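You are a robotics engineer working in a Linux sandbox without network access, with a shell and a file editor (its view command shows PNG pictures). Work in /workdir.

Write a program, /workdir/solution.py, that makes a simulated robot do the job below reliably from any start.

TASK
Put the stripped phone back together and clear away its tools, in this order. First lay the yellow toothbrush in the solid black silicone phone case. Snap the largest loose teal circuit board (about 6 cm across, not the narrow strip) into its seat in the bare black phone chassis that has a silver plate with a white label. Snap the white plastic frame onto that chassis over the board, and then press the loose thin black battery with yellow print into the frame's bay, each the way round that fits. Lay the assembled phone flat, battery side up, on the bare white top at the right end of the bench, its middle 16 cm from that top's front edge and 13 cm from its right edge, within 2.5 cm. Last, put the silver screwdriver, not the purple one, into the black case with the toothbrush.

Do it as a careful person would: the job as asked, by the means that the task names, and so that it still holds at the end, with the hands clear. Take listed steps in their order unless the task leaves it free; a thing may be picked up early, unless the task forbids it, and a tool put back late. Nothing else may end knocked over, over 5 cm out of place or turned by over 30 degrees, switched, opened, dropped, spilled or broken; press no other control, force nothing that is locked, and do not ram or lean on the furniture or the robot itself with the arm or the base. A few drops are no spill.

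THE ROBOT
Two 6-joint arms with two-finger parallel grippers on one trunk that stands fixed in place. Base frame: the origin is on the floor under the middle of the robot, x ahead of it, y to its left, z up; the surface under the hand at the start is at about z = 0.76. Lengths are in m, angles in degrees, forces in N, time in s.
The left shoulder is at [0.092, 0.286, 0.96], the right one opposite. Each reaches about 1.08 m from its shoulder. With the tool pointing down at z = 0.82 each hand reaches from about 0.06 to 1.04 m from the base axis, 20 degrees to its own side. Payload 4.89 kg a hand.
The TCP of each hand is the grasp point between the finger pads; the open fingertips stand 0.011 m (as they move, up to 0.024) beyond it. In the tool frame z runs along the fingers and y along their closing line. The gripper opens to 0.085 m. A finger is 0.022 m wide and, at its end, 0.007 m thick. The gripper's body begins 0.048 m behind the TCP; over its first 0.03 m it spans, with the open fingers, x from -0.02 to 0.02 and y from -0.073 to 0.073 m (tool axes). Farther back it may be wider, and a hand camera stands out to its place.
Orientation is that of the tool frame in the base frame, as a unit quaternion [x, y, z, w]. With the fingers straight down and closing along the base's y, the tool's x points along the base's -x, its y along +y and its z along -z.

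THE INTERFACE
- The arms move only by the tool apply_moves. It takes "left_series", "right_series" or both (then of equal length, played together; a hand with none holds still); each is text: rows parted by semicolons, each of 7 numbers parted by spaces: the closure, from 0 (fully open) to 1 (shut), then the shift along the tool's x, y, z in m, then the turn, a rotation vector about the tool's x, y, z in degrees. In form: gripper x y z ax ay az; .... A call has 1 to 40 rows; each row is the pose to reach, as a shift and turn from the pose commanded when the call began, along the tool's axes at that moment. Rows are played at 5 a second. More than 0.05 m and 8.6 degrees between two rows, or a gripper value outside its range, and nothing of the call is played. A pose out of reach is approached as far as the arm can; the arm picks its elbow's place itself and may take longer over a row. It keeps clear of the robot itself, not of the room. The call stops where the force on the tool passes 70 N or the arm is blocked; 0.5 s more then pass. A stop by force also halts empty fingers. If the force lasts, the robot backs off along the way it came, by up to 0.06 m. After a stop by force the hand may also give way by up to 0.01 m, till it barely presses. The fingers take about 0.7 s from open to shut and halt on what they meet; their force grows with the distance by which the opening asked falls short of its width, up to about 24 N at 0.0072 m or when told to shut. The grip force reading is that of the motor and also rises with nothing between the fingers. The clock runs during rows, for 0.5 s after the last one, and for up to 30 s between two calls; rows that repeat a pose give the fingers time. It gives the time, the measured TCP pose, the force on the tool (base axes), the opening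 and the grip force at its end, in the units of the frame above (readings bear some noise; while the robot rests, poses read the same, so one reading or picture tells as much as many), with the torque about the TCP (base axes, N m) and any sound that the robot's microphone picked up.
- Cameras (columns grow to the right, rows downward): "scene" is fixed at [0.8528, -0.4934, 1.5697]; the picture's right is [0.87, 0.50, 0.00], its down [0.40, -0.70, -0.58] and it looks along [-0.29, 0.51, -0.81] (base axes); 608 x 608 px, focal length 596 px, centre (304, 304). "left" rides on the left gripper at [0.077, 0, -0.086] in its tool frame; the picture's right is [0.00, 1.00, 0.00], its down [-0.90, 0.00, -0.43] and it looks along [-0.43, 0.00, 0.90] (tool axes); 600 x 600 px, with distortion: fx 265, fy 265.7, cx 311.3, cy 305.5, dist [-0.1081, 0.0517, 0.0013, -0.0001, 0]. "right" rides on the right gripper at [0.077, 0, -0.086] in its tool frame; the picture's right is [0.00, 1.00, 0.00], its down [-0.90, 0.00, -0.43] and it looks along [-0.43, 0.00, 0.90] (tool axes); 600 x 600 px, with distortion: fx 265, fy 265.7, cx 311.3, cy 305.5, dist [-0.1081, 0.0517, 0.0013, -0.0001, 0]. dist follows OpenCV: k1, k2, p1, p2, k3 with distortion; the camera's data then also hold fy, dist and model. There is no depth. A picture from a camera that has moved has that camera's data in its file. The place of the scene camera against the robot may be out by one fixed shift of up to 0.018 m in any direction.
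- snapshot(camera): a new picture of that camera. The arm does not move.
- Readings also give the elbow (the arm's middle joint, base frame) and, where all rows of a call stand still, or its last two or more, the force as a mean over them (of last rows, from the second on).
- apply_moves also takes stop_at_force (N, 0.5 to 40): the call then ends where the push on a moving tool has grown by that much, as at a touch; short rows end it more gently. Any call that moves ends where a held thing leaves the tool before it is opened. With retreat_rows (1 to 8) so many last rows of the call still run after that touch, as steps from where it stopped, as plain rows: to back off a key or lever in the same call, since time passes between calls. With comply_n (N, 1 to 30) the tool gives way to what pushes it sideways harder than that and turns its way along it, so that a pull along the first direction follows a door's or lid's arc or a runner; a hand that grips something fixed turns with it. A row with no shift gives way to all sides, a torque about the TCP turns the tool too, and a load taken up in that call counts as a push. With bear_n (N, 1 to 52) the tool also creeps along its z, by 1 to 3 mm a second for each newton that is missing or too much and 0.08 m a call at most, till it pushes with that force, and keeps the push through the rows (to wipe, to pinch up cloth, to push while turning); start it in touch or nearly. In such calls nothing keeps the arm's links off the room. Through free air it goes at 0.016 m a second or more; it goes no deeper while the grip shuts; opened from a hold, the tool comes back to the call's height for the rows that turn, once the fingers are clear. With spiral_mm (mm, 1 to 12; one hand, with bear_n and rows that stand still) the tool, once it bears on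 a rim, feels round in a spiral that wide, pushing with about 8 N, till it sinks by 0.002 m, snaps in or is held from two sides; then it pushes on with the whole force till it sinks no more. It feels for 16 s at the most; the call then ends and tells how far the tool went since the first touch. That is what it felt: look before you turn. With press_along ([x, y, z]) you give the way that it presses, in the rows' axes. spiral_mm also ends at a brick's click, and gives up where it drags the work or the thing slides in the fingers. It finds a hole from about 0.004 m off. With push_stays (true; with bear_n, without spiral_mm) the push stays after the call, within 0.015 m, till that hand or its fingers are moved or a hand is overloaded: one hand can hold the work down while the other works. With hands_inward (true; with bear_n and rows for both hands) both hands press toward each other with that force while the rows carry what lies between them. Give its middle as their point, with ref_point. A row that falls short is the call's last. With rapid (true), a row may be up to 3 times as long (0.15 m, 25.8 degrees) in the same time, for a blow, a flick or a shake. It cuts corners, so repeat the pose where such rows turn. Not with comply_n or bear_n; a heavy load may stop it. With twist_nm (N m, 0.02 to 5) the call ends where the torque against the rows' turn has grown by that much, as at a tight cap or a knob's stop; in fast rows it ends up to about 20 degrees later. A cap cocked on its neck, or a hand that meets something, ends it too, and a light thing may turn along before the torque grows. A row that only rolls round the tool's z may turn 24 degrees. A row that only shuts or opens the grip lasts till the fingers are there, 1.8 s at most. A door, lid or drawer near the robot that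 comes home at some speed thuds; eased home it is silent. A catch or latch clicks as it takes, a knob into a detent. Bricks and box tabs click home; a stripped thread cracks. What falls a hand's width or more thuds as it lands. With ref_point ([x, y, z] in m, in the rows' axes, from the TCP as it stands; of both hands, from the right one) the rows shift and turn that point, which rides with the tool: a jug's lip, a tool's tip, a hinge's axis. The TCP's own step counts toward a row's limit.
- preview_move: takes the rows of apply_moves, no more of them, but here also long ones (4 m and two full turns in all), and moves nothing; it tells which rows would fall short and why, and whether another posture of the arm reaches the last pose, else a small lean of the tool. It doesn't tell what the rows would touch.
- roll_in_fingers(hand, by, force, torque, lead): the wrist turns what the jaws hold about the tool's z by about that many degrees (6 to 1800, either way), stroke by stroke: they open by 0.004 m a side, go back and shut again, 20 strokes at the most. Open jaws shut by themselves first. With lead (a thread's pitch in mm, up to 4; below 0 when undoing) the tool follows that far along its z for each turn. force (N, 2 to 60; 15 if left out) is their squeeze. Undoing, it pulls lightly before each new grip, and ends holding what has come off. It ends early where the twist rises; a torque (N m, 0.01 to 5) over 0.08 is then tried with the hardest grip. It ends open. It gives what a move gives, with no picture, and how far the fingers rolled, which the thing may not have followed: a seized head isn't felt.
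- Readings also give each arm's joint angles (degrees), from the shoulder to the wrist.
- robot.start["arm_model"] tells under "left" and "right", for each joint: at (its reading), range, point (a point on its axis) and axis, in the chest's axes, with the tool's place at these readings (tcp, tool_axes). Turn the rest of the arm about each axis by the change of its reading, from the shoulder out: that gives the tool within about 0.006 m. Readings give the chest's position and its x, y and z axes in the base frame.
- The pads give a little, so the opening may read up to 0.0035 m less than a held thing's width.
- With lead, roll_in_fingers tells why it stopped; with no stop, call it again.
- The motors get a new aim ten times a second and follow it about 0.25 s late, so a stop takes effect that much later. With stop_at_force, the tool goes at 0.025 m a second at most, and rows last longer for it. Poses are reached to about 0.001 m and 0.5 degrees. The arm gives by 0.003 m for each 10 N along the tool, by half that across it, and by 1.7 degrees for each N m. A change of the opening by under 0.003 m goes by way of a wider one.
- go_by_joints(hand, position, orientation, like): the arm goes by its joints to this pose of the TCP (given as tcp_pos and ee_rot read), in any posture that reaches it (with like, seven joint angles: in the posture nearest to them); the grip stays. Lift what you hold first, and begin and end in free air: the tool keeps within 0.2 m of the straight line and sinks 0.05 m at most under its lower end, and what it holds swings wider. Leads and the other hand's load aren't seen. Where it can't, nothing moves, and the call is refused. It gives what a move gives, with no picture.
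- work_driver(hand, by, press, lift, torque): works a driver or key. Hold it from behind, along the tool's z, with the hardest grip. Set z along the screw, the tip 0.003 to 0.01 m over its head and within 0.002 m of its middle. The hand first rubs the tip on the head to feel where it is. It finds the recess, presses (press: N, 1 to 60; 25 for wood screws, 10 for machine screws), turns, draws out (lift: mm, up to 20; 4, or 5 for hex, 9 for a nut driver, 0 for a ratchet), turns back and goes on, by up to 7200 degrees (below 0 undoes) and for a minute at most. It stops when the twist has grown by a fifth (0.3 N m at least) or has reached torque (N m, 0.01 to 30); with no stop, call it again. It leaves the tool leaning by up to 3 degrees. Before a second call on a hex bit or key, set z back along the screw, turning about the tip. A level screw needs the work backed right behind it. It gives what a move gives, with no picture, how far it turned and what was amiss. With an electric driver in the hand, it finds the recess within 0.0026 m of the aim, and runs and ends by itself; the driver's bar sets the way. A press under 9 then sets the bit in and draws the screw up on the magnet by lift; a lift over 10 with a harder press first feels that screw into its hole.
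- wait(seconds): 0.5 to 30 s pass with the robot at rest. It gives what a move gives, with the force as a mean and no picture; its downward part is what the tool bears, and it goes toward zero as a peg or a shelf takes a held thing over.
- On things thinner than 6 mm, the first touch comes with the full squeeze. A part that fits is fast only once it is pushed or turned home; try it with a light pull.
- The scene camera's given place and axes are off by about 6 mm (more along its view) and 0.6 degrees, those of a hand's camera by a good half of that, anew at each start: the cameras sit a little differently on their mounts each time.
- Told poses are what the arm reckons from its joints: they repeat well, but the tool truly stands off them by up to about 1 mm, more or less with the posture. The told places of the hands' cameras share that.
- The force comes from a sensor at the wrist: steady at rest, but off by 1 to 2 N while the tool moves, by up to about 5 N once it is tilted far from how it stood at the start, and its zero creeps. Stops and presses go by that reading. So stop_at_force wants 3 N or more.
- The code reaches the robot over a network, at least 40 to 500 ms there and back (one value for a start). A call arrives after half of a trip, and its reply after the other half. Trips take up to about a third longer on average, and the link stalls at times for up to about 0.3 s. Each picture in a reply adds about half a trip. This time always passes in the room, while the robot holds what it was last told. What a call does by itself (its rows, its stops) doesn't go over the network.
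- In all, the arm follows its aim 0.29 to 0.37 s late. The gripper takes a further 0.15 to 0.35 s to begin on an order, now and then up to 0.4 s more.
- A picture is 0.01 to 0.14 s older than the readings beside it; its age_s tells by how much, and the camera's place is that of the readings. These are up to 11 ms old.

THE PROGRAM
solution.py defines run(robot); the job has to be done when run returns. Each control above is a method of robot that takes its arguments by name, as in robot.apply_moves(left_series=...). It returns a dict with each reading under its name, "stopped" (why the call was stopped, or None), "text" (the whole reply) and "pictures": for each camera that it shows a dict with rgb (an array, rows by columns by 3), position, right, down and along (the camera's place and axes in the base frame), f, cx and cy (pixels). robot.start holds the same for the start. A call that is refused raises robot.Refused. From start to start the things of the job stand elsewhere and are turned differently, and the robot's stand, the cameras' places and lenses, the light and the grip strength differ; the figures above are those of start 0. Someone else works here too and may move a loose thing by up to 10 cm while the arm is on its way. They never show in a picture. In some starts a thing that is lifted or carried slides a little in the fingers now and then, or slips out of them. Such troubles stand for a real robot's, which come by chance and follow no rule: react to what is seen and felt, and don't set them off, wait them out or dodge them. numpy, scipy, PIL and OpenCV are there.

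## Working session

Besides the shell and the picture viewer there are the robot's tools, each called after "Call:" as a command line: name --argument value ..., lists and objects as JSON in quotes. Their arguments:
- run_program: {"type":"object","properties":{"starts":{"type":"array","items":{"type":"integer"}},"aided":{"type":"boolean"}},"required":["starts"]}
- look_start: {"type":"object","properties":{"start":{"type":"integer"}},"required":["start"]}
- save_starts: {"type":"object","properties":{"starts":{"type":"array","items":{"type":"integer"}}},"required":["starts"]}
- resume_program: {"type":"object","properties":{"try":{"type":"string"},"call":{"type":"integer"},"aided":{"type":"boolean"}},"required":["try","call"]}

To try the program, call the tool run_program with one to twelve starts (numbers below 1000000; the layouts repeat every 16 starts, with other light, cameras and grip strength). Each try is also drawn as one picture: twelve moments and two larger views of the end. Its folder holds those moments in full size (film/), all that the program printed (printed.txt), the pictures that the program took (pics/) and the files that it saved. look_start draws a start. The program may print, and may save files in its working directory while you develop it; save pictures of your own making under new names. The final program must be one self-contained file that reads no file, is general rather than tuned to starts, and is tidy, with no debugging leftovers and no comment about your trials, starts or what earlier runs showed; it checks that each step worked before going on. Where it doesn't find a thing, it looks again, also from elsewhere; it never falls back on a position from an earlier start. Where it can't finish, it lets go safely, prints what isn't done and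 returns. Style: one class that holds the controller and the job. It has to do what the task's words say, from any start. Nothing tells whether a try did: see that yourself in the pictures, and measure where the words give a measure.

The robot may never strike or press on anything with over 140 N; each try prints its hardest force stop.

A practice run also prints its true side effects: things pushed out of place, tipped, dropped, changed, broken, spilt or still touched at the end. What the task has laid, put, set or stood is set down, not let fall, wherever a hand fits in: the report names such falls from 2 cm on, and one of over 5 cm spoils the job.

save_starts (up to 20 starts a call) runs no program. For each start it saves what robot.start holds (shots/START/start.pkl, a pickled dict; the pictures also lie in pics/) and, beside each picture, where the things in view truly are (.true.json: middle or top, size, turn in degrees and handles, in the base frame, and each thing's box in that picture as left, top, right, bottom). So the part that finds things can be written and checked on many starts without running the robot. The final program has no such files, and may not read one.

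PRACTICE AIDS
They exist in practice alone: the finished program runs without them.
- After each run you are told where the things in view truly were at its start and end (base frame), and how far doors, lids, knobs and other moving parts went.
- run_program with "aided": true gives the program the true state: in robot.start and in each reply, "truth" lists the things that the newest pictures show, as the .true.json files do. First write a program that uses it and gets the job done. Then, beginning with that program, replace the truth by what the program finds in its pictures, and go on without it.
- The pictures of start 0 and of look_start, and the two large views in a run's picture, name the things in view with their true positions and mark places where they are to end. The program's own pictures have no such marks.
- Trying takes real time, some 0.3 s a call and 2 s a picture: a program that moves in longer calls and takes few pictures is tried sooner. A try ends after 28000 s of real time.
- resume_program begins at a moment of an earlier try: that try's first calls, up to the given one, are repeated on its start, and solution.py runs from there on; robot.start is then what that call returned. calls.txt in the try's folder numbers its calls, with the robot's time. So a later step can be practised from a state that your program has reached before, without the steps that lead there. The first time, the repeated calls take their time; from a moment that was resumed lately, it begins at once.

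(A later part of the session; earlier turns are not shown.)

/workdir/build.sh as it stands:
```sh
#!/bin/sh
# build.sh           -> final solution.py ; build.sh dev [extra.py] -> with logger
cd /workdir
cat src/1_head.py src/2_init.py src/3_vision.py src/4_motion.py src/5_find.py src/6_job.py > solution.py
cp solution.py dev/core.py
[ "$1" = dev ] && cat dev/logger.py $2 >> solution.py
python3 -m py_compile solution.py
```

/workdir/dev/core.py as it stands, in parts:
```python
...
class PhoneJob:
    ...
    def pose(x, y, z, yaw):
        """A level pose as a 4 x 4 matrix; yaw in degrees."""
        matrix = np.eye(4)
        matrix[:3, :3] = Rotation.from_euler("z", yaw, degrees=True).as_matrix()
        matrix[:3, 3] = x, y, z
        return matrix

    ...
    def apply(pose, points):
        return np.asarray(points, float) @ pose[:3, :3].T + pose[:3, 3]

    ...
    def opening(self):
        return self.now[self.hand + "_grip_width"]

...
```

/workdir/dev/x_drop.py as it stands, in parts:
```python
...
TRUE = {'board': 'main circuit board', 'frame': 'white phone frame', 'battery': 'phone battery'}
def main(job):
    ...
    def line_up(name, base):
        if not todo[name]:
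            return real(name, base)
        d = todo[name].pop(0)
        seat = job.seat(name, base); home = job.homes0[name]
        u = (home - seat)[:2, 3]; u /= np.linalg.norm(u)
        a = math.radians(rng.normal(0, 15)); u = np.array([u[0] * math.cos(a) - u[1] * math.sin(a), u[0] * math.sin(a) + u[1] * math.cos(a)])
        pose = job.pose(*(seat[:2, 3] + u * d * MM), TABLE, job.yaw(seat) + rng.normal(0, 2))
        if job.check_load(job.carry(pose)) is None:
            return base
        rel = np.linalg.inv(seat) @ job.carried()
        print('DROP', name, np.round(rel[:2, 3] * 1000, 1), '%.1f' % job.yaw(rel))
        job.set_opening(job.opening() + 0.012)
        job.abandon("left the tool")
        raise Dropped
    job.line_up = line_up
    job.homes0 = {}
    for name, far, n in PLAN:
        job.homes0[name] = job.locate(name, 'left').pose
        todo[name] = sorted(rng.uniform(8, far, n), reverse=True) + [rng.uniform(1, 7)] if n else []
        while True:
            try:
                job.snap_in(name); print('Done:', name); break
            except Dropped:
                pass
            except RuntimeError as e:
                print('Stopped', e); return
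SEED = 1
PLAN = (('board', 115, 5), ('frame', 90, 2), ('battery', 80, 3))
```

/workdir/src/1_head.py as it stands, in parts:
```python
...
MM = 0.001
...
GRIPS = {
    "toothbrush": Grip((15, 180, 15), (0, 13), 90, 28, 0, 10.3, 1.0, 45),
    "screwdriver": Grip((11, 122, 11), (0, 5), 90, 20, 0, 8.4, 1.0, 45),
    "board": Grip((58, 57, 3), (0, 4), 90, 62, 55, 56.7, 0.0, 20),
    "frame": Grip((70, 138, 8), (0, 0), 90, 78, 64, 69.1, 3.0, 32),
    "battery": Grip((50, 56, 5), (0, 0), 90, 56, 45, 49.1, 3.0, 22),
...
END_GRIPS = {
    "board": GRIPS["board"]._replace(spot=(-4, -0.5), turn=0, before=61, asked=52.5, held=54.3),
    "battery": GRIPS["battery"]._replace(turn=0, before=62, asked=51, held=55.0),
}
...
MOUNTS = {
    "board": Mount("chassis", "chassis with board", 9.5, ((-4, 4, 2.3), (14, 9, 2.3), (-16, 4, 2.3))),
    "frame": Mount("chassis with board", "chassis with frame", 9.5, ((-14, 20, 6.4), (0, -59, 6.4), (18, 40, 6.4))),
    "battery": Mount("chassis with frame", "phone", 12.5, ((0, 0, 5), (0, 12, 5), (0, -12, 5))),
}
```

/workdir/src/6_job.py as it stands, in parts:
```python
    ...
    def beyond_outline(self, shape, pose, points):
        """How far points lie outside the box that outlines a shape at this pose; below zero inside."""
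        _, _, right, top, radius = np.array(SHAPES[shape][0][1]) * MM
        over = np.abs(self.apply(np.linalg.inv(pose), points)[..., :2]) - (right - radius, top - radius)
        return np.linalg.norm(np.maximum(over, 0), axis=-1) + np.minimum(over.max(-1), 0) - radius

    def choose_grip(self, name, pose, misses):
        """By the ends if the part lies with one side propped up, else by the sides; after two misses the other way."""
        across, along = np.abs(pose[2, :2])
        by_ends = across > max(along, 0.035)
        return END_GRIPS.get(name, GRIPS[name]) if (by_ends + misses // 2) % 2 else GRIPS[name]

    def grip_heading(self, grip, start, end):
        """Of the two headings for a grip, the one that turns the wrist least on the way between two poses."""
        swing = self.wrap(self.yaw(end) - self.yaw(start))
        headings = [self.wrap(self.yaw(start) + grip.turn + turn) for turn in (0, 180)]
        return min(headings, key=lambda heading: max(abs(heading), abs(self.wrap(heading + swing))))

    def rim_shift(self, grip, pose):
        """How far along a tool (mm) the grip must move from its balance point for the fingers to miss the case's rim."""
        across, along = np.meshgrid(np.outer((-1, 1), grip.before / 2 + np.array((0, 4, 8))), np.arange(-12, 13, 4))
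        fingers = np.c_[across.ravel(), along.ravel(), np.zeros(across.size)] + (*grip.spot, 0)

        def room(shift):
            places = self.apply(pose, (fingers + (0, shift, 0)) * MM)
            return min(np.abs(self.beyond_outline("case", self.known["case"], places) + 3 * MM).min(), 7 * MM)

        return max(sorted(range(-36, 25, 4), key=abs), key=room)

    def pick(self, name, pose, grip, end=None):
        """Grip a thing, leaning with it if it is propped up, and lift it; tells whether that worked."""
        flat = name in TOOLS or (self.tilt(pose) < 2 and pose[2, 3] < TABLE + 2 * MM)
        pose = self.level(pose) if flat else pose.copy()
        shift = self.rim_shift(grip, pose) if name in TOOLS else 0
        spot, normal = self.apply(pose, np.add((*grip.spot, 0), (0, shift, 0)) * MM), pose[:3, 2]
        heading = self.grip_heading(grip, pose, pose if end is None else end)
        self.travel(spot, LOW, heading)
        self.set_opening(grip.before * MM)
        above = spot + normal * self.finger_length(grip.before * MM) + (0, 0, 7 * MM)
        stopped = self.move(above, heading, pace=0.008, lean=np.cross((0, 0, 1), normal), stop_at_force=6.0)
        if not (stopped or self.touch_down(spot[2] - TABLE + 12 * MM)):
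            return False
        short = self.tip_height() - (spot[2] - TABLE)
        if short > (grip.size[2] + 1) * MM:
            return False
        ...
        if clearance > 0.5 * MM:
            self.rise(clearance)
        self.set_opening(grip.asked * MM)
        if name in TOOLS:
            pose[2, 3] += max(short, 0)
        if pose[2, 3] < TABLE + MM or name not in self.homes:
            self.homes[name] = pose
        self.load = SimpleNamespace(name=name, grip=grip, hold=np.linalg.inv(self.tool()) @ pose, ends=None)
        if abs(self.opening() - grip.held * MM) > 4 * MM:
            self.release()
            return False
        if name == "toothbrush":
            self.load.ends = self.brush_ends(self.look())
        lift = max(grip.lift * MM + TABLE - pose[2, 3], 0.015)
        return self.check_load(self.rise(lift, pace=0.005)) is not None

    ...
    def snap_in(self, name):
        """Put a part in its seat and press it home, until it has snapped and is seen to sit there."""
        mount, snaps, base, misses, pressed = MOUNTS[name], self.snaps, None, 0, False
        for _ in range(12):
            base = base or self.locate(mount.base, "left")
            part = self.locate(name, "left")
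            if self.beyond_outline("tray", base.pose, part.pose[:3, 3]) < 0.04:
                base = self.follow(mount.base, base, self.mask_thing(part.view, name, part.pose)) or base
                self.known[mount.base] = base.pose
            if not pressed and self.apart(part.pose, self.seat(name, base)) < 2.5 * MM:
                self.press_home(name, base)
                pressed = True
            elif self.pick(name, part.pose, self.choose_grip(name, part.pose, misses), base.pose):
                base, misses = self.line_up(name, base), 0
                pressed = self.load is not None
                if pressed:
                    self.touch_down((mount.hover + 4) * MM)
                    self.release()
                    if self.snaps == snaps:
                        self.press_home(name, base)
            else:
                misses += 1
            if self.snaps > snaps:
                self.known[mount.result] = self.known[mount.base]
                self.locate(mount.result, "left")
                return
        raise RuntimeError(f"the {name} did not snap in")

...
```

```bash
cd /workdir; for s in 0 1 3 5 6 8; do echo == $s; sed -n '1,/Done: board/p' runs/015_start$s/dev.txt | grep -E "^DROP|^TRY|^PICK|LOCATED board|snap|TRUE phone chassis|Done|left the tool" | awk '/^LOCATED/{printf "  [z %s tilt %s]", $5, $9; next} /^TRY/{printf " %s", $3; next} /^PICK/{printf " %s;", $3; next} /^DROP/{printf "\n%s", $0; next} /left the tool/{printf " (left)"; next} /snap/{printf " SNAP"; next} /TRUE/{printf " <chassis moved>"; next} {print ""}'; done
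```

```text
== 0
  [z 0.00 tilt 0.0]  [z -0.03 tilt 0.0] sides True;
DROP board [  18.  -110.6] 1.0  [z 4.59 tilt 5.5] sides <chassis moved> True;
DROP board [-11.2 -71.5] -0.4  [z 5.15 tilt 3.2] ends True;
DROP board [ 23. -45.] -1.9  [z 5.11 tilt 2.1] ends <chassis moved> True;
DROP board [ -8.7 -41.9] 0.3  [z 4.82 tilt 2.7] ends True;
DROP board [  4.2 -17.6] 0.1  [z 4.36 tilt 1.6] sides False;  [z 3.60 tilt 0.5] sides False;  [z 3.50 tilt 0.5] ends True;
DROP board [ 0.7 -1.7] 2.4  [z 3.38 tilt 0.8] SNAP
== 1
  [z 0.63 tilt 0.7]  [z 0.74 tilt 0.6] sides False;  [z 0.12 tilt 0.0] sides True;
DROP board [ 58.7 -98.3] 0.0  [z 3.25 tilt 4.9] ends True;
DROP board [ 66.4 -86.1] 2.1  [z 0.13 tilt 0.0] sides False;  [z 0.20 tilt 0.0] sides False;  [z 0.26 tilt 0.0] ends True;
DROP board [ 70.6 -71.2] 1.3  [z 0.09 tilt 0.0] sides False;  [z 0.13 tilt 0.0] sides False;  [z 0.14 tilt 0.0] ends True;
DROP board [ 39.6 -69.6] -1.1  [z 4.50 tilt 7.2] ends True;
DROP board [ 42.7 -27.7] -4.3  [z 4.17 tilt 6.8] ends <chassis moved> True;
DROP board [ 3.4 -5.7] 1.8  [z 4.93 tilt 1.8] sides False; <chassis moved>  [z 4.90 tilt 1.5] sides False; <chassis moved>  [z 4.06 tilt 0.6] ends True; SNAP
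== 3
  [z -0.12 tilt 0.0]  [z -0.27 tilt 0.1] sides True;
DROP board [ 62.2 -60.6] -0.2  [z 0.07 tilt 0.0] sides False;  [z 0.11 tilt 0.0] sides False;  [z 0.19 tilt 0.1] ends True;
DROP board [ 11.  -14.6] 0.7  [z 4.26 tilt 2.1] ends <chassis moved> True;
DROP board [  3.2 -12.4] 1.9  [z 3.89 tilt 1.8] sides False; <chassis moved>  [z 3.29 tilt 0.1] sides False;  [z 3.06 tilt 0.3] ends <chassis moved> True;
DROP board [  1.3 -12.9] -3.6  [z 3.90 tilt 1.5] sides False; <chassis moved>  [z 4.01 tilt 1.2] sides False;  [z 4.63 tilt 2.3] ends False; <chassis moved>  [z 3.19 tilt 0.2] ends True;
DROP board [  2.9 -10.9] -2.5  [z 4.19 tilt 1.9] sides False; <chassis moved>  [z 3.06 tilt 0.1] sides False;  [z 3.10 tilt 0.6] ends <chassis moved> True;
DROP board [ 1.4 -4.6] 3.4  [z 2.97 tilt 0.8] sides False;  [z 3.05 tilt 0.5] sides False;  [z 3.24 tilt 0.9] ends <chassis moved> True; SNAP
== 5
  [z -0.28 tilt 1.0]  [z -0.30 tilt 1.0] sides True;
DROP board [  10.4 -103.8] 2.5  [z 6.16 tilt 0.3] sides True;
DROP board [ 36.5 -94.4] -0.6  [z 4.23 tilt 9.1] ends <chassis moved> True;
DROP board [ 28.1 -73.8] -1.6  [z 4.96 tilt 0.4] sides True;
DROP board [  6.  -24.8] -0.0  [z 4.18 tilt 2.1] sides False; <chassis moved>  [z 2.78 tilt 0.7] sides False;  [z 3.06 tilt 0.3] ends True;
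DROP board [  5.  -19.7] 1.8  [z 3.92 tilt 1.7] sides False; <chassis moved>  [z 4.11 tilt 2.0] sides False; <chassis moved>  [z 2.84 tilt 0.8] ends <chassis moved> True;
DROP board [ 0.3 -1.3] 0.9  [z 3.27 tilt 0.5] sides False;  [z 2.93 tilt 0.1] sides False;  [z 2.99 tilt 0.6] ends SNAP False; <chassis moved>
== 6
  [z 0.01 tilt 0.0]  [z 0.01 tilt 0.0] sides True;
DROP board [ 30.5 -90.8] -1.3  [z 5.06 tilt 9.0] ends <chassis moved> True;
DROP board [ 71.7 -62.1] 0.6  [z 0.04 tilt 0.0] sides True;
DROP board [ 26.4 -91.4] -0.5  [z 6.50 tilt 1.6] sides <chassis moved> True;
DROP board [ 33.8 -25. ] -0.5  [z 5.52 tilt 1.5] sides True;
DROP board [ 4.6 -9.9] -2.7  [z 4.71 tilt 1.4] sides False; <chassis moved>  [z 4.92 tilt 1.4] sides False; <chassis moved>  [z 3.71 tilt 0.9] ends <chassis moved> True;
DROP board [ 2.  -5.9] 1.0  [z 3.74 tilt 0.4] sides False;  [z 3.99 tilt 0.1] sides False;  [z 3.77 tilt 0.3] ends <chassis moved> True; SNAP
== 8
  [z -0.06 tilt 0.0]  [z -0.16 tilt 0.0] sides (left) False;  [z -0.08 tilt 0.0] sides True;
DROP board [  -2.6 -111.1] -3.0  [z 4.75 tilt 5.8] sides True;
DROP board [  1.9 -54. ] 1.8  [z 4.00 tilt 1.9] sides False; <chassis moved>  [z 3.93 tilt 1.7] sides (left) False;  [z 4.00 tilt 1.8] ends False;  [z 4.03 tilt 1.9] ends True;
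DROP board [ -3.8 -28.3] -2.8  [z 3.94 tilt 1.4] sides False;  [z 4.09 tilt 1.9] sides False;  [z 4.16 tilt 2.1] sides False;  [z 4.25 tilt 1.9] ends True;
DROP board [  4.6 -17.8] 0.7  [z 4.24 tilt 1.5] sides False; <chassis moved>  [z 4.08 tilt 1.6] sides False; <chassis moved>  [z 3.28 tilt 0.3] ends <chassis moved> True;
DROP board [  6.5 -16.3] 0.4  [z 4.28 tilt 1.8] sides False;  [z 4.00 tilt 1.8] sides False; <chassis moved>  [z 3.54 tilt 0.4] ends <chassis moved> True;
DROP board [ 0.7 -2.3] 0.3  [z 3.35 tilt 0.8] sides False;  [z 3.06 tilt 1.0] sides False;  [z 3.01 tilt 0.2] ends SNAP False; <chassis moved>
```

```bash
cd /workdir; python3 - <<'E'
p='src/6_job.py'
s=open(p).read()
a=s.index("    def choose_grip"); b=s.index("    def grip_heading")
s=s[:a]+'''    def finger_places(self, grip, pose, shift=0):
        """Points under the open fingertips of a grip by the sides that is moved along the thing by shift (mm)."""
        across, along = np.meshgrid(np.outer((-1, 1), grip.before / 2 + np.array((0, 4, 8))), np.arange(-12, 13, 4))
        return self.apply(pose, (np.c_[across.ravel(), along.ravel() + shift] + grip.spot) @ np.eye(2, 3) * MM)

    def choose_grip(self, name, pose, base, misses):
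        """A part's grip: by the ends if the base is in the way of its sides; after two misses the other way."""
        cramped = self.beyond_outline("tray", base.pose, self.finger_places(GRIPS[name], pose)).min() < 0
        across, along = np.abs(pose[2, :2])
        by_ends = cramped and along < max(across, 0.06)
        return END_GRIPS.get(name, GRIPS[name]) if (by_ends + misses // 2) % 2 else GRIPS[name]

'''+s[b:]
a=s.index("        across, along = np.meshgrid(np.outer((-1, 1), grip.before / 2 + np.array((0, 4, 8))), np.arange(-12, 13, 4))\n        fingers"); b=s.index("        return max(sorted(range(-36")
s=s[:a]+'''
        def room(shift):
            beyond = self.beyond_outline("case", self.known["case"], self.finger_places(grip, pose, shift))
            return min(np.abs(beyond + 3 * MM).min(), 7 * MM)

'''+s[b:]
s=s.replace("self.choose_grip(name, part.pose, misses)","self.choose_grip(name, part.pose, base, misses)")
s=s.replace("        heading = self.grip_heading(grip, pose, pose if end is None else end)\n","        heading, snaps = self.grip_heading(grip, pose, pose if end is None else end), self.snaps\n")
s=s.replace("if abs(self.opening() - grip.held * MM) > 4 * MM:","if self.snaps > snaps or abs(self.opening() - grip.held * MM) > 4 * MM:")
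open(p,'w').write(s)
p='dev/x_drop.py'
s=open(p).read()
s=s.replace("        raise Dropped\n","        cache[MOUNTS[name].base] = base\n        raise Dropped\n")
s=s.replace("    job.line_up = line_up\n","""    job.line_up = line_up
    cache = {}; real_locate = job.locate
    job.locate = lambda name, hand=None: cache.pop(name) if name in cache else real_locate(name, hand)
""")
s=s.replace("PLAN = (('board', 115, 5), ('frame', 90, 2), ('battery', 80, 3))","PLAN = (('board', 115, 0), ('frame', 90, 3), ('battery', 75, 4))")
open(p,'w').write(s)
E
cat > dev/drops.sh <<'E'
#!/bin/sh
for d in "$@"; do echo "== $d"; grep -E "^DROP|^TRY|^PICK|LOCATED (board|frame|battery|toothbrush|screwdriver|phone) |snap|TRUE (phone chassis|black silicone)|^Done|^Stopped|put back|tipped|left the tool" $d/dev.txt | awk '/^LOCATED/{printf "  [z %s t %s]", $5, $9; next} /^TRY/{printf " %s", $3; next} /^PICK/{printf " %s;", $3; next} /^DROP/{printf "\n%s", $0; next} /left the tool/{printf " (left)"; next} /^Done|^Stopped/{print " " $0; next} /snap/{printf " SNAP"; next} /TRUE/{printf " <mv>"; next} {printf " %s", $0}'; done
E
chmod +x dev/drops.sh; ./build.sh dev dev/x_drop.py; dev/drops.sh runs/015_start5 | tail -4; sed -n '/DROP board \[ 0.3/,/Done: board/p' runs/015_start5/dev.txt | tail -22 | cut -c1-150
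```

```text
  [z -0.66 t 0.1]  [z -0.79 t 0.1] sides True;
DROP frame [-37.4 -52.5] 2.2  [z 2.69 t 4.2] sides True;
DROP frame [-29.2 -40.3] 2.2  [z 3.26 t 5.2] sides True;
DROP frame [-4.1 -4.3] 1.0 Stopped the chassis with board was not found
   c195 386 l 881.6 105.7 tip 41.2 yaw 0.0 gap -0.8 0.7 -0.1 0.2 w 85.2 Fz 0.0 g 0.1
  P46 c196 inspect
 sight board  827.71  104.02  2.99 yaw  -90.09 tilt 0.6 seen 1.00 score 0.83
LOCATED board  827.71  104.02  2.99 yaw  -90.09 tilt 0.6 seen 1.00 score 0.83
 follow chassis  797.70  106.29 -0.58 yaw  -89.96 tilt 0.4 seen 0.58 score 0.81
TRY board ends
   c197 392 l 827.6 108.7 tip 41.2 yaw 89.9 gap 0.4 0.7 -0.2 -0.2 w 85.2 Fz 0.2 g 0.1
   c198 394 l 827.0 108.2 tip 33.4 yaw 89.9 gap -0.3 0.0 -0.2 0.3 w 61.2 Fz 0.2 g 0.1
   c199 396 l 827.4 108.1 tip 10.6 yaw 90.0 gap 0.4 0.2 0.5 0.3 w 61.2 Fz -0.1 g 0.0 6.0
   c200 400 l 827.1 107.9 tip 5.6 yaw 90.2 gap -0.0 -0.1 10.4 0.2 w 61.2 Fz 0.5 g 0.6 3.0 TOUCH
   c201 401 l 827.4 108.1 tip 5.2 yaw 90.2 gap 0.3 0.2 1.3 -0.0 w 53.6 Fz 2.9 g 0.6 heard: snap
   c202 403 l 827.4 108.1 tip 20.0 yaw 90.2 gap 0.3 0.2 -0.8 -0.0 w 53.2 Fz -0.7 g 0.1
The board was lost.
PICK board False
   c203 404 l 827.3 108.0 tip 32.1 yaw 90.2 gap 0.1 0.1 -0.3 -0.0 w 53.2 Fz -0.6 g 0.0
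   c204 409 l 852.9 106.1 tip 31.5 yaw 0.0 gap 0.2 -0.2 -0.3 -0.0 w 53.2 Fz -0.2 g 0.0
   c205 411 l 852.9 106.1 tip 41.1 yaw 0.0 gap 0.1 -0.2 -0.2 -0.0 w 85.2 Fz 0.1 g 0.0
  P47 c206 inspect
TRUE phone chassis [0.796, 0.107, 0.763] -90.0 -> [0.792, 0.106, 0.763] -90.0 tilt 0 
 sight chassis with board  793.54  106.18 -0.36 yaw  -89.87 tilt 0.3 seen 1.00 score 0.80
LOCATED chassis with board  793.54  106.18 -0.36 yaw  -89.87 tilt 0.3 seen 1.00 score 0.80
Done: board
```

Call:
run_program --starts '[0,2,4,7,9]' --aided true

```text
start 0: the program ran to its end; ended at 419 s after 190 calls; force stops 0; side effects: none; picture: runs/016_start0/film.png
truly, at the start (base frame, m): toothbrush middle [0.577, 0.11, 0.768], turned 57.0 degrees; black silicone case top [0.757, -0.036, 0.764], turned 140.0 degrees; phone chassis middle [0.763, 0.16, 0.763], turned -91.0 degrees; white side top top [0.66, -0.185, 0.76], turned -90.0 degrees; silver screwdriver middle [0.697, 0.006, 0.765], turned -63.0 degrees; spray button middle [0.809, -0.197, 0.963], slid to -0.0 (shut 0.0, open 0.005); white spray head middle [0.809, -0.197, 0.857], turned -90.0 degrees; small charging plug middle [0.677, -0.034, 0.763], turned 123.0 degrees; clear spray bottle middle [0.809, -0.197, 0.85], turned -90.0 degrees; large phone battery middle [0.682, 0.471, 0.783], turned -94.0 degrees; opened smartphone middle [0.693, 0.468, 0.782], turned -94.0 degrees; white tablet middle [0.69, 0.475, 0.773], turned -95.0 degrees; black silicone case middle [0.757, -0.036, 0.768], turned 140.0 degrees; black tablet middle [0.703, 0.465, 0.764], turned -93.0 degrees; white phone frame middle [0.6, 0.29, 0.764], turned -90.0 degrees; silver screwdriver swivel cap middle [0.747, 0.037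, 0.766], turned to -0.0 degrees (shut 0.0, open 360.0)
truly, at the end (base frame, m): toothbrush middle [0.577, 0.11, 0.768], turned 57.0 degrees; black silicone case top [0.757, -0.036, 0.764], turned 140.0 degrees; phone chassis middle [0.761, 0.178, 0.763], turned -100.0 degrees; white side top top [0.66, -0.185, 0.76], turned -90.0 degrees; silver screwdriver middle [0.697, 0.006, 0.765], turned -63.0 degrees; white phone frame middle [0.72, 0.253, 0.764], turned -98.0 degrees; tiny phone screw middle [0.704, 0.252, 0.761], turned 5.0 degrees; phone battery middle [0.795, 0.302, 0.762], turned -98.0 degrees; main circuit board middle [0.797, 0.171, 0.765], turned -100.0 degrees; home key flex middle [0.836, 0.163, 0.761], turned -97.0 degrees; metal shield clip middle [0.793, 0.114, 0.761], turned -75.0 degrees; sensor flex strip middle [0.875, 0.274, 0.762], turned -66.0 degrees; sensor flex strip middle [0.883, 0.258, 0.762], turned to 0.0 degrees (shut 0.0, open 80.0); charging port board middle [0.709, 0.083, 0.761], turned -112.0 degrees; sensor flex strip middle [0.891, 0.244, 0.762], turned to -0.0 degrees (shut 0.0, open 80.0); yellowed clear case middle [0.885, 0.203, 0.765], turned -8.0 degrees
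truly, parts that move: spray button slides from 0 (shut) to 5 (open) mm: -0 at the start, -0 to -0 on the way, -0 at the end; silver screwdriver swivel cap turns from 0 (shut) to 360 (open) degrees: -0 at the start, -0 to -0 on the way, -0 at the end; phone star key slides from 0 (shut) to 1 (open) mm: -0 at the start, -0 to -0 on the way, -0 at the end; phone seven key slides from 0 (shut) to 1 (open) mm: -0 at the start, -0 to -0 on the way, -0 at the end; phone four key slides from 0 (shut) to 1 (open) mm: -0 at the start, -0 to -0 on the way, -0 at the end; phone one key slides from 0 (shut) to 1 (open) mm: -0 at the start, -0 to -0 on the way, -0 at the end; side power key slides from 0 (shut) to 0 (open) mm: -0 at the start, -0 to -0 on the way, -0 at the end; phone zero key slides from 0 (shut) to 1 (open) mm: -0 at the start, -0 to -0 on the way, -0 at the end
The frame was lost.
The frame was lost.
The frame was lost.
The frame was lost.
The frame was lost.
The frame was lost.
The frame was lost.
The frame was lost.
The frame was lost.
The frame was lost.
The frame was lost.
The frame was lost.
The frame was lost.
Stopped the frame did not snap in

start 2: the program ran to its end; ended at 527 s after 272 calls; force stops 0; side effects: none; picture: runs/016_start2/film.png
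truly, at the start (base frame, m): toothbrush middle [0.521, 0.047, 0.768], turned -135.0 degrees; black silicone case top [0.807, -0.086, 0.764], turned 140.0 degrees; phone chassis middle [0.797, 0.149, 0.763], turned -91.0 degrees; white side top top [0.71, -0.235, 0.76], turned -90.0 degrees; silver screwdriver middle [0.747, -0.044, 0.765], turned -63.0 degrees; large phone battery middle [0.732, 0.421, 0.783], turned -94.0 degrees; small charging plug middle [0.727, -0.084, 0.763], turned 123.0 degrees; opened smartphone middle [0.743, 0.418, 0.782], turned -94.0 degrees; white tablet middle [0.74, 0.425, 0.773], turned -95.0 degrees; black tablet middle [0.753, 0.415, 0.764], turned -93.0 degrees; spray button middle [0.859, -0.247, 0.963], slid to -0.0 (shut 0.0, open 0.005); white phone frame middle [0.65, 0.24, 0.764], turned -90.0 degrees; white spray head middle [0.859, -0.247, 0.857], turned -90.0 degrees; black silicone case middle [0.807, -0.086, 0.768], turned 140.0 degrees; main circuit board middle [0.691, 0.081, 0.761], turned -91.0 degrees; charging port board middle [0.759, 0.033, 0.761], turned -112.0 degrees
truly, at the end (base frame, m): toothbrush middle [0.521, 0.047, 0.768], turned -135.0 degrees; black silicone case top [0.807, -0.086, 0.764], turned 140.0 degrees; phone chassis middle [0.794, 0.15, 0.763], turned -91.0 degrees; white side top top [0.71, -0.235, 0.76], turned -90.0 degrees; silver screwdriver middle [0.747, -0.044, 0.765], turned -63.0 degrees; white phone frame middle [0.794, 0.15, 0.765], turned -91.0 degrees; main circuit board middle [0.83, 0.15, 0.765], turned -91.0 degrees; phone battery middle [0.773, 0.153, 0.766], turned -91.0 degrees; home key flex middle [0.886, 0.113, 0.761], turned -97.0 degrees; home key flex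 middle [0.884, 0.099, 0.76], turned to 0.0 degrees (shut 0.0, open 80.0); metal shield clip middle [0.843, 0.064, 0.761], turned -75.0 degrees; camera lens cover middle [0.882, 0.059, 0.762], turned -54.0 degrees; yellowed clear case middle [0.935, 0.153, 0.765], turned -8.0 degrees; touch glass middle [0.932, 0.123, 0.762], turned -11.0 degrees; charging port board middle [0.759, 0.033, 0.761], turned -112.0 degrees; black flex cable middle [0.944, 0.107, 0.785], turned to -1.8 degrees (shut 0.0, open 80.0)
truly, parts that move: spray button slides from 0 (shut) to 5 (open) mm: -0 at the start, -0 to -0 on the way, -0 at the end; silver screwdriver swivel cap turns from 0 (shut) to 360 (open) degrees: -0 at the start, -0 to -0 on the way, -0 at the end; phone star key slides from 0 (shut) to 1 (open) mm: -0 at the start, -0 to -0 on the way, -0 at the end; phone seven key slides from 0 (shut) to 1 (open) mm: -0 at the start, -0 to -0 on the way, -0 at the end; phone four key slides from 0 (shut) to 1 (open) mm: -0 at the start, -0 to -0 on the way, -0 at the end; phone one key slides from 0 (shut) to 1 (open) mm: -0 at the start, -0 to -0 on the way, -0 at the end; side power key slides from 0 (shut) to 0 (open) mm: -0 at the start, -0 to -0 on the way, -0 at the end; home key flex turns from 0 (shut) to 80 (open) degrees: 0 at the start, 0 to 0 on the way, 0 at the end
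The frame was lost.
The frame was lost.
The frame was lost.
The frame was lost.
The battery was lost.
The battery was lost.
The battery was lost.
The battery was lost.
The battery was lost.
The battery was put back.

start 4: the program ran to its end; ended at 597 s after 270 calls; force stops 0; side effects: none; picture: runs/016_start4/film.png
truly, at the start (base frame, m): toothbrush middle [0.556, -0.055, 0.768], turned -17.0 degrees; black silicone case top [0.807, -0.086, 0.764], turned 140.0 degrees; phone chassis middle [0.813, 0.11, 0.763], turned -91.0 degrees; white side top top [0.71, -0.235, 0.76], turned -90.0 degrees; silver screwdriver middle [0.747, -0.044, 0.765], turned -63.0 degrees; white phone frame middle [0.65, 0.24, 0.764], turned -90.0 degrees; small charging plug middle [0.727, -0.084, 0.763], turned 123.0 degrees; spray button middle [0.859, -0.247, 0.963], slid to -0.0 (shut 0.0, open 0.005); white spray head middle [0.859, -0.247, 0.857], turned -90.0 degrees; main circuit board middle [0.691, 0.081, 0.761], turned -91.0 degrees; clear spray bottle middle [0.859, -0.247, 0.85], turned -90.0 degrees; large phone battery middle [0.732, 0.421, 0.783], turned -94.0 degrees; black silicone case middle [0.807, -0.086, 0.768], turned 140.0 degrees; opened smartphone middle [0.743, 0.418, 0.782], turned -94.0 degrees; white tablet middle [0.74, 0.425, 0.773], turned -95.0 degrees; black tablet middle [0.753, 0.415, 0.764], turned -93.0 degrees
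truly, at the end (base frame, m): toothbrush middle [0.556, -0.055, 0.768], turned -17.0 degrees; black silicone case top [0.807, -0.086, 0.764], turned 140.0 degrees; phone chassis middle [0.815, 0.11, 0.763], turned -91.0 degrees; white side top top [0.71, -0.235, 0.76], turned -90.0 degrees; silver screwdriver middle [0.747, -0.044, 0.765], turned -63.0 degrees; white phone frame middle [0.815, 0.11, 0.765], turned -91.0 degrees; main circuit board middle [0.851, 0.109, 0.765], turned -91.0 degrees; phone battery middle [0.794, 0.112, 0.766], turned -91.0 degrees; metal shield clip middle [0.843, 0.064, 0.761], turned -75.0 degrees; camera lens cover middle [0.883, 0.058, 0.762], turned -57.0 degrees; black flex cable middle [0.943, 0.107, 0.785], turned to -1.8 degrees (shut 0.0, open 80.0); touch glass middle [0.932, 0.123, 0.762], turned -11.0 degrees; charging port board middle [0.759, 0.033, 0.761], turned -112.0 degrees; small antenna board middle [0.805, 0.005, 0.761], turned -20.0 degrees; yellowed clear case middle [0.935, 0.153, 0.765], turned -8.0 degrees; black flex cable middle [0.961, 0.097, 0.785], turned to -0.4 degrees (shut 0.0, open 80.0)
truly, parts that move: spray button slides from 0 (shut) to 5 (open) mm: -0 at the start, -0 to -0 on the way, -0 at the end; silver screwdriver swivel cap turns from 0 (shut) to 360 (open) degrees: -0 at the start, -0 to -0 on the way, -0 at the end; phone star key slides from 0 (shut) to 1 (open) mm: -0 at the start, -0 to -0 on the way, -0 at the end; phone seven key slides from 0 (shut) to 1 (open) mm: -0 at the start, -0 to -0 on the way, -0 at the end; phone four key slides from 0 (shut) to 1 (open) mm: -0 at the start, -0 to -0 on the way, -0 at the end; phone one key slides from 0 (shut) to 1 (open) mm: -0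 at the start, -0 to -0 on the way, -0 at the end; side power key slides from 0 (shut) to 0 (open) mm: -0 at the start, -0 to -0 on the way, -0 at the end; purple screwdriver swivel cap turns from 0 (shut) to 360 (open) degrees: 0.1 at the start, 0.1 to 0.1 on the way, 0.1 at the end
The frame was lost.
The frame was lost.
The frame was lost.
The frame was lost.
The battery was lost.
The battery was lost.
The battery was lost.
The battery was lost.
The battery was lost.

start 7: the program ran to its end; ended at 533 s after 285 calls; force stops 0; side effects: none; picture: runs/016_start7/film.png
truly, at the start (base frame, m): toothbrush middle [0.635, 0.188, 0.768], turned 167.0 degrees; black silicone case top [0.857, -0.036, 0.764], turned 140.0 degrees; phone chassis middle [0.848, 0.182, 0.763], turned -91.0 degrees; white side top top [0.76, -0.185, 0.76], turned -90.0 degrees; silver screwdriver middle [0.797, 0.006, 0.765], turned -63.0 degrees; white phone frame middle [0.7, 0.29, 0.764], turned -90.0 degrees; main circuit board middle [0.741, 0.131, 0.761], turned -91.0 degrees; large phone battery middle [0.782, 0.471, 0.783], turned -94.0 degrees; opened smartphone middle [0.793, 0.468, 0.782], turned -94.0 degrees; white tablet middle [0.79, 0.475, 0.773], turned -95.0 degrees; black tablet middle [0.803, 0.465, 0.764], turned -93.0 degrees; phone battery middle [0.89, 0.29, 0.762], turned -90.0 degrees; charging port board middle [0.809, 0.083, 0.761], turned -112.0 degrees; spray button middle [0.909, -0.197, 0.963], slid to -0.0 (shut 0.0, open 0.005); white spray head middle [0.909, -0.197, 0.857], turned -90.0 degrees; small charging plug middle [0.777, -0.034, 0.763], turned 123.0 degrees
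truly, at the end (base frame, m): toothbrush middle [0.635, 0.188, 0.768], turned 167.0 degrees; black silicone case top [0.857, -0.036, 0.764], turned 140.0 degrees; phone chassis middle [0.852, 0.188, 0.763], turned -92.0 degrees; white side top top [0.76, -0.185, 0.76], turned -90.0 degrees; silver screwdriver middle [0.797, 0.006, 0.765], turned -63.0 degrees; white phone frame middle [0.852, 0.188, 0.765], turned -91.0 degrees; main circuit board middle [0.888, 0.187, 0.765], turned -92.0 degrees; phone battery middle [0.831, 0.19, 0.766], turned -92.0 degrees; home key flex middle [0.936, 0.163, 0.761], turned -97.0 degrees; home key flex middle [0.934, 0.149, 0.76], turned to 0.0 degrees (shut 0.0, open 80.0); metal shield clip middle [0.893, 0.114, 0.761], turned -75.0 degrees; camera lens cover middle [0.932, 0.109, 0.762], turned -54.0 degrees; touch glass middle [0.982, 0.173, 0.762], turned -11.0 degrees; yellowed clear case middle [0.985, 0.203, 0.765], turned -8.0 degrees; black flex cable middle [0.994, 0.157, 0.785], turned to -1.8 degrees (shut 0.0, open 80.0); charging port board middle [0.809, 0.083, 0.761], turned -112.0 degrees
truly, parts that move: spray button slides from 0 (shut) to 5 (open) mm: -0 at the start, -0 to -0 on the way, -0 at the end; silver screwdriver swivel cap turns from 0 (shut) to 360 (open) degrees: -0 at the start, -0 to -0 on the way, -0 at the end; phone star key slides from 0 (shut) to 1 (open) mm: -0 at the start, -0 to -0 on the way, -0 at the end; phone seven key slides from 0 (shut) to 1 (open) mm: -0 at the start, -0 to -0 on the way, -0 at the end; phone four key slides from 0 (shut) to 1 (open) mm: -0 at the start, -0 to -0 on the way, -0 at the end; phone one key slides from 0 (shut) to 1 (open) mm: -0 at the start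, -0 to -0 on the way, -0 at the end; home key flex turns from 0 (shut) to 80 (open) degrees: 0 at the start, 0 to 0 on the way, 0 at the end; side power key slides from 0 (shut) to 0 (open) mm: -0 at the start, -0 to -0 on the way, -0 at the end
The frame was lost.
The frame was lost.
The frame was lost.
The frame was lost.
The battery was lost.
The battery was lost.
The battery was lost.
The battery was lost.
The battery was lost.
The battery was put back.

start 9: the program ran to its end; ended at 375 s after 194 calls; force stops 0; side effects: none; picture: runs/016_start9/film.png
truly, at the start (base frame, m): toothbrush middle [0.584, -0.005, 0.768], turned 9.0 degrees; black silicone case top [0.857, -0.086, 0.764], turned 140.0 degrees; phone chassis middle [0.624, 0.134, 0.763], turned -91.0 degrees; white side top top [0.76, -0.235, 0.76], turned -90.0 degrees; silver screwdriver middle [0.797, -0.044, 0.765], turned -63.0 degrees; large phone battery middle [0.782, 0.421, 0.783], turned -94.0 degrees; opened smartphone middle [0.793, 0.418, 0.782], turned -94.0 degrees; white tablet middle [0.79, 0.425, 0.773], turned -95.0 degrees; white phone frame middle [0.7, 0.24, 0.764], turned -90.0 degrees; black tablet middle [0.803, 0.415, 0.764], turned -93.0 degrees; phone battery middle [0.89, 0.24, 0.762], turned -90.0 degrees; spray button middle [0.909, -0.247, 0.963], slid to -0.0 (shut 0.0, open 0.005); white spray head middle [0.909, -0.247, 0.857], turned -90.0 degrees; main circuit board middle [0.741, 0.081, 0.761], turned -91.0 degrees; sensor flex strip middle [0.975, 0.223, 0.762], turned -66.0 degrees; small charging plug middle [0.777, -0.084, 0.763], turned 123.0 degrees
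truly, at the end (base frame, m): toothbrush middle [0.584, -0.005, 0.768], turned 9.0 degrees; black silicone case top [0.857, -0.086, 0.764], turned 140.0 degrees; phone chassis middle [0.629, 0.15, 0.763], turned -88.0 degrees; white side top top [0.76, -0.235, 0.76], turned -90.0 degrees; silver screwdriver middle [0.797, -0.044, 0.765], turned -63.0 degrees; white phone frame middle [0.674, 0.218, 0.764], turned -88.0 degrees; main circuit board middle [0.665, 0.151, 0.765], turned -88.0 degrees; phone battery middle [0.89, 0.24, 0.762], turned -90.0 degrees; charging port board middle [0.809, 0.033, 0.761], turned -112.0 degrees; large phone battery middle [0.782, 0.421, 0.783], turned -94.0 degrees; opened smartphone middle [0.793, 0.418, 0.782], turned -94.0 degrees; black tablet middle [0.803, 0.415, 0.764], turned -93.0 degrees; white tablet middle [0.79, 0.425, 0.773], turned -95.0 degrees; metal shield clip middle [0.893, 0.064, 0.761], turned -75.0 degrees; small antenna board middle [0.855, 0.005, 0.761], turned -20.0 degrees; home key flex middle [0.936, 0.113, 0.761], turned -97.0 degrees
truly, parts that move: spray button slides from 0 (shut) to 5 (open) mm: -0 at the start, -0 to -0 on the way, -0 at the end; silver screwdriver swivel cap turns from 0 (shut) to 360 (open) degrees: -0 at the start, -0 to -0 on the way, -0 at the end; home key flex turns from 0 (shut) to 80 (open) degrees: 0 at the start, 0 to 0 on the way, 0 at the end; phone star key slides from 0 (shut) to 1 (open) mm: -0 at the start, -0 to -0 on the way, -0 at the end; phone seven key slides from 0 (shut) to 1 (open) mm: -0 at the start, -0 to -0 on the way, -0 at the end; phone four key slides from 0 (shut) to 1 (open) mm: -0 at the start, -0 to -0 on the way, -0 at the end; home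 key flex turns from 0 (shut) to 80 (open) degrees: 0 at the start, 0 to 0 on the way, 0 at the end; side power key slides from 0 (shut) to 0 (open) mm: -0 at the start, -0 to -0 on the way, -0 at the end
The frame was lost.
The frame was lost.
The frame was lost.
The frame was lost.
The frame was lost.
The frame was lost.
The frame was lost.
The frame was lost.
The frame was lost.
The frame was lost.
The frame was lost.
The frame was lost.
The frame was lost.
Stopped the frame did not snap in
```

```bash
cd /workdir; dev/drops.sh runs/016_start*; sed -n '/^DROP frame/,$p' runs/016_start9/dev.txt | grep -vE "sight|inspect|load fit" | head -42 | cut -c1-150
```

```text
== runs/016_start0
  [z 0.13 t 0.0]  [z 0.19 t 0.0] sides True; SNAP Done: board
  [z 0.27 t 0.1]  [z 0.38 t 0.1] sides True;
DROP frame [-72.6 -49.8] -2.3  [z 0.25 t 0.1] sides (left) False; <mv>  [z 0.31 t 0.1] sides False;  [z 0.27 t 0.3] sides False;  [z 0.53 t 0.3] sides False;  [z 0.25 t 0.1] sides False;  [z 0.26 t 0.2] sides False;  [z 0.09 t 0.1] sides False;  [z 0.42 t 0.1] sides False;  [z 0.37 t 0.1] sides False;  [z 0.39 t 0.1] sides False;  [z 0.47 t 0.1] sides False;  [z 0.42 t 0.1] sides False; Stopped the frame did not snap in
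== runs/016_start2
  [z 0.07 t 0.0]  [z 0.04 t 0.0] sides True; SNAP Done: board
  [z 0.33 t 0.0]  [z 0.25 t 0.0] sides True;
DROP frame [-10.5 -79.6] 2.7  [z 4.13 t 3.2] sides True;
DROP frame [-52.6 -43.7] -1.1  [z 4.92 t 3.9] sides True;
DROP frame [-7.7 -7.2] -0.4  [z 5.67 t 5.6] sides True;
DROP frame [-1.1 -3.2] -1.4  [z 5.78 t 0.2] sides True; SNAP Done: frame
  [z 0.20 t 0.0]  [z 0.16 t 0.0] sides True;
DROP battery [-49.8  24.2] 1.8  [z 3.95 t 2.7] ends True;
DROP battery [-31.7  17.6] 1.0  [z 3.67 t 1.6] ends <mv> True;
DROP battery [-19.8   2.2] 3.9  [z 8.58 t 0.3] ends True;
DROP battery [-11.4   3.7] 3.5  [z 8.22 t 0.7] ends True;
DROP battery [-2.4  4.7] -1.2  [z 7.96 t 0.9] ends True; The battery was put back.  [z 0.17 t 0.0] sides True; SNAP  [z 0.17 t 0.0] Done: battery
== runs/016_start4
  [z -0.13 t 0.0]  [z -0.14 t 0.0] sides True;  [z 4.17 t 1.9] ends True; SNAP Done: board
  [z -0.57 t 0.1]  [z -0.76 t 0.1] sides True;
DROP frame [-47. -56.] -1.4  [z 2.70 t 4.1] sides True;
DROP frame [-39.  -28.2] -0.4  [z 3.12 t 5.5] sides True;
DROP frame [ -9.2 -11.6] -0.8  [z 3.58 t 5.1] sides True;
DROP frame [-3.2 -2.7] 3.0  [z 3.88 t 4.2] sides True; SNAP Done: frame
  [z -0.03 t 0.0]  [z 0.03 t 0.0] sides True;
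DROP battery [-55.7  30.5] -1.4  [z 0.05 t 0.0] ends True;
DROP battery [-27.4   2.7] -2.2  [z 1.71 t 4.0] ends <mv> True;
DROP battery [-24.    2.4] -0.1  [z 5.64 t 3.2] ends <mv> True;
DROP battery [-20.4   6.2] -4.3  [z 7.56 t 0.7] ends True;
DROP battery [-2.  -0.8] -0.7  [z 10.18 t 1.8] SNAP  [z -0.77 t 0.2] Done: battery
== runs/016_start7
  [z -0.20 t 0.0]  [z -0.28 t 0.1] sides True; SNAP Done: board
  [z -0.88 t 0.0]  [z -0.98 t 0.0] sides True;
DROP frame [-46.3 -38. ] 0.1  [z 2.41 t 4.5] sides True;
DROP frame [-10.1 -25.9] -1.8  [z 3.75 t 4.5] sides True;
DROP frame [-19.8 -21.3] -1.7  [z 3.51 t 4.6] sides True;
DROP frame [-2.9 -4.5] -0.2  [z 4.41 t 1.3] sides <mv> True; SNAP Done: frame
  [z -0.08 t 0.0]  [z -0.20 t 0.0] sides True;
DROP battery [-69.9  29.2] 1.4  [z -0.07 t 0.0] sides <mv> True;
DROP battery [-56.6  35.2] 0.9  [z 2.72 t 2.8] ends True;
DROP battery [-39.1  24.5] 0.0  [z 2.48 t 2.3] ends <mv> True;
DROP battery [-21.3  10.2] -0.5  [z 7.07 t 1.1] ends <mv> True;
DROP battery [-3.2  1. ] -1.4  [z 6.02 t 1.1] ends <mv> True; The battery was put back.  [z -0.90 t 1.4] sides False;  [z -0.84 t 1.4] sides False;  [z -0.82 t 1.4] ends True; SNAP  [z -0.84 t 0.0] Done: battery
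== runs/016_start9
  [z 0.03 t 0.0]  [z 0.05 t 0.0] sides True; SNAP Done: board
  [z -0.24 t 0.0]  [z -0.18 t 0.1] sides True;
DROP frame [-68.3  49.2] 1.0  [z -0.07 t 0.1] sides False;  [z -0.10 t 0.4] sides False;  [z -0.18 t 0.1] sides False;  [z 0.02 t 0.1] sides False; <mv>  [z -0.01 t 0.1] sides (left) False;  [z -0.22 t 0.1] sides (left) False;  [z -0.25 t 0.1] sides False;  [z -0.15 t 0.3] sides (left) False;  [z -0.11 t 0.1] sides False;  [z -0.02 t 0.1] sides (left) False;  [z -0.14 t 0.1] sides (left) False;  [z 0.04 t 0.1] sides False; Stopped the frame did not snap in
DROP frame [-68.3  49.2] 1.0
   c81 175 l 675.2 201.9 tip 37.4 yaw 0.6 gap -0.2 0.3 0.2 -0.1 w 81.2 Fz -0.4 g 0.0
The frame was lost.
   c82 177 l 729.7 201.4 tip 39.0 yaw 0.4 gap -0.2 -0.3 -0.8 -0.2 w 81.2 Fz -0.2 g 0.1
   c83 178 l 730.0 201.5 tip 40.9 yaw 0.3 gap 0.2 -0.1 -0.2 -0.1 w 85.1 Fz -0.3 g 0.1
TRUE white phone frame [0.675, 0.202, 0.796] -90.0 -> [0.675, 0.202, 0.764] -89.0 tilt 0 
LOCATED frame  674.71  201.39 -0.07 yaw  -89.38 tilt 0.1 seen 1.00 score 0.96
 follow chassis with board  625.60  133.31 -0.15 yaw  -90.60 tilt 0.1 seen 0.78 score 0.83
TRY frame sides
   c85 181 l 674.9 201.2 tip 41.3 yaw 0.6 gap 0.2 -0.2 0.0 0.1 w 85.1 Fz -0.4 g 0.0
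   c86 183 l 674.9 201.3 tip 38.6 yaw 0.7 gap 0.1 -0.0 -0.1 0.0 w 78.3 Fz -0.4 g 0.1
   c87 185 l 674.5 201.0 tip 7.4 yaw 0.6 gap -0.2 -0.4 0.3 0.1 w 78.3 Fz 0.0 g 0.1 6.0
   c88 187 l 674.6 201.0 tip 7.2 yaw 0.7 gap -0.1 -0.3 12.0 0.0 w 78.3 Fz 0.6 g 0.2 3.0 TOUCH
   c89 189 l 675.1 201.4 tip 6.8 yaw 0.7 gap 0.5 0.4 3.7 -0.0 w 65.1 Fz 6.7 g 1.9
   c90 191 l 675.0 201.4 tip 34.6 yaw 0.7 gap 0.4 0.4 -0.3 -0.0 w 64.5 Fz -0.5 g 0.0
The frame was lost.
PICK frame False
   c91 193 l 729.6 202.6 tip 33.8 yaw 0.6 gap 0.1 0.7 -0.6 0.1 w 64.5 Fz -0.5 g 0.1
   c92 194 l 729.6 202.5 tip 40.7 yaw 0.6 gap 0.1 0.4 -0.5 -0.1 w 85.1 Fz -0.2 g 0.0
LOCATED frame  674.55  201.57 -0.10 yaw  -90.29 tilt 0.4 seen 1.00 score 0.98
 follow chassis with board  626.33  134.83 -0.20 yaw  -90.21 tilt 0.1 seen 0.79 score 0.80
TRY frame sides
   c94 197 l 674.7 201.7 tip 40.9 yaw -0.4 gap 0.2 0.1 -0.4 -0.3 w 85.1 Fz -0.3 g 0.1
   c95 199 l 674.8 201.7 tip 38.3 yaw -0.4 gap 0.2 0.1 -0.3 -0.2 w 78.3 Fz -0.4 g 0.0
   c96 201 l 674.5 201.9 tip 7.4 yaw -0.4 gap -0.0 0.3 0.3 -0.3 w 78.3 Fz 0.0 g 0.0 6.0
   c97 203 l 674.5 201.9 tip 7.0 yaw -0.6 gap -0.0 0.3 11.8 -0.2 w 78.3 Fz 0.7 g 0.1 3.0 TOUCH
   c98 205 l 675.2 201.6 tip 6.6 yaw -0.6 gap 0.7 -0.3 3.7 0.0 w 65.1 Fz 7.2 g 3.0
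   c99 207 l 674.6 201.8 tip 34.1 yaw -0.6 gap 0.1 -0.1 -0.6 0.0 w 64.5 Fz -0.7 g 0.1
The frame was lost.
PICK frame False
   c100 209 l 728.2 201.5 tip 33.9 yaw -0.2 gap -0.7 0.0 -0.5 0.2 w 64.5 Fz -0.4 g 0.0
   c101 210 l 728.1 201.4 tip 41.0 yaw -0.2 gap -0.6 -0.1 -0.2 0.1 w 85.1 Fz -0.5 g 0.1
TRUE main circuit board [0.662, 0.135, 0.765] -90.0 -> [0.662, 0.138, 0.765] -89.0 tilt 0 
LOCATED frame  674.50  203.96 -0.18 yaw  -90.04 tilt 0.1 seen 1.00 score 0.97
 follow chassis with board  626.27  137.33 -0.30 yaw  -89.81 tilt 0.1 seen 0.79 score 0.81
TRY frame sides
   c103 214 l 673.9 204.0 tip 41.5 yaw -0.1 gap -0.6 0.0 0.2 -0.1 w 85.1 Fz -0.1 g 0.0
   c104 215 l 674.1 204.1 tip 38.8 yaw -0.1 gap -0.2 0.1 0.0 -0.1 w 78.3 Fz -0.5 g 0.0
   c105 218 l 674.6 203.9 tip 7.5 yaw -0.1 gap 0.1 -0.1 0.4 -0.1 w 78.3 Fz -0.1 g 0.1 6.0
   c106 219 l 674.7 204.0 tip 7.0 yaw -0.1 gap 0.2 0.1 11.8 -0.1 w 78.3 Fz 0.5 g 0.5 3.0 TOUCH
   c107 221 l 675.1 204.5 tip 6.3 yaw -0.1 gap 0.4 0.5 3.4 0.0 w 65.1 Fz 7.1 g 2.3
   c108 224 l 674.6 203.6 tip 33.8 yaw -0.1 gap -0.1 -0.4 -0.9 0.0 w 64.5 Fz -0.6 g 0.1
```

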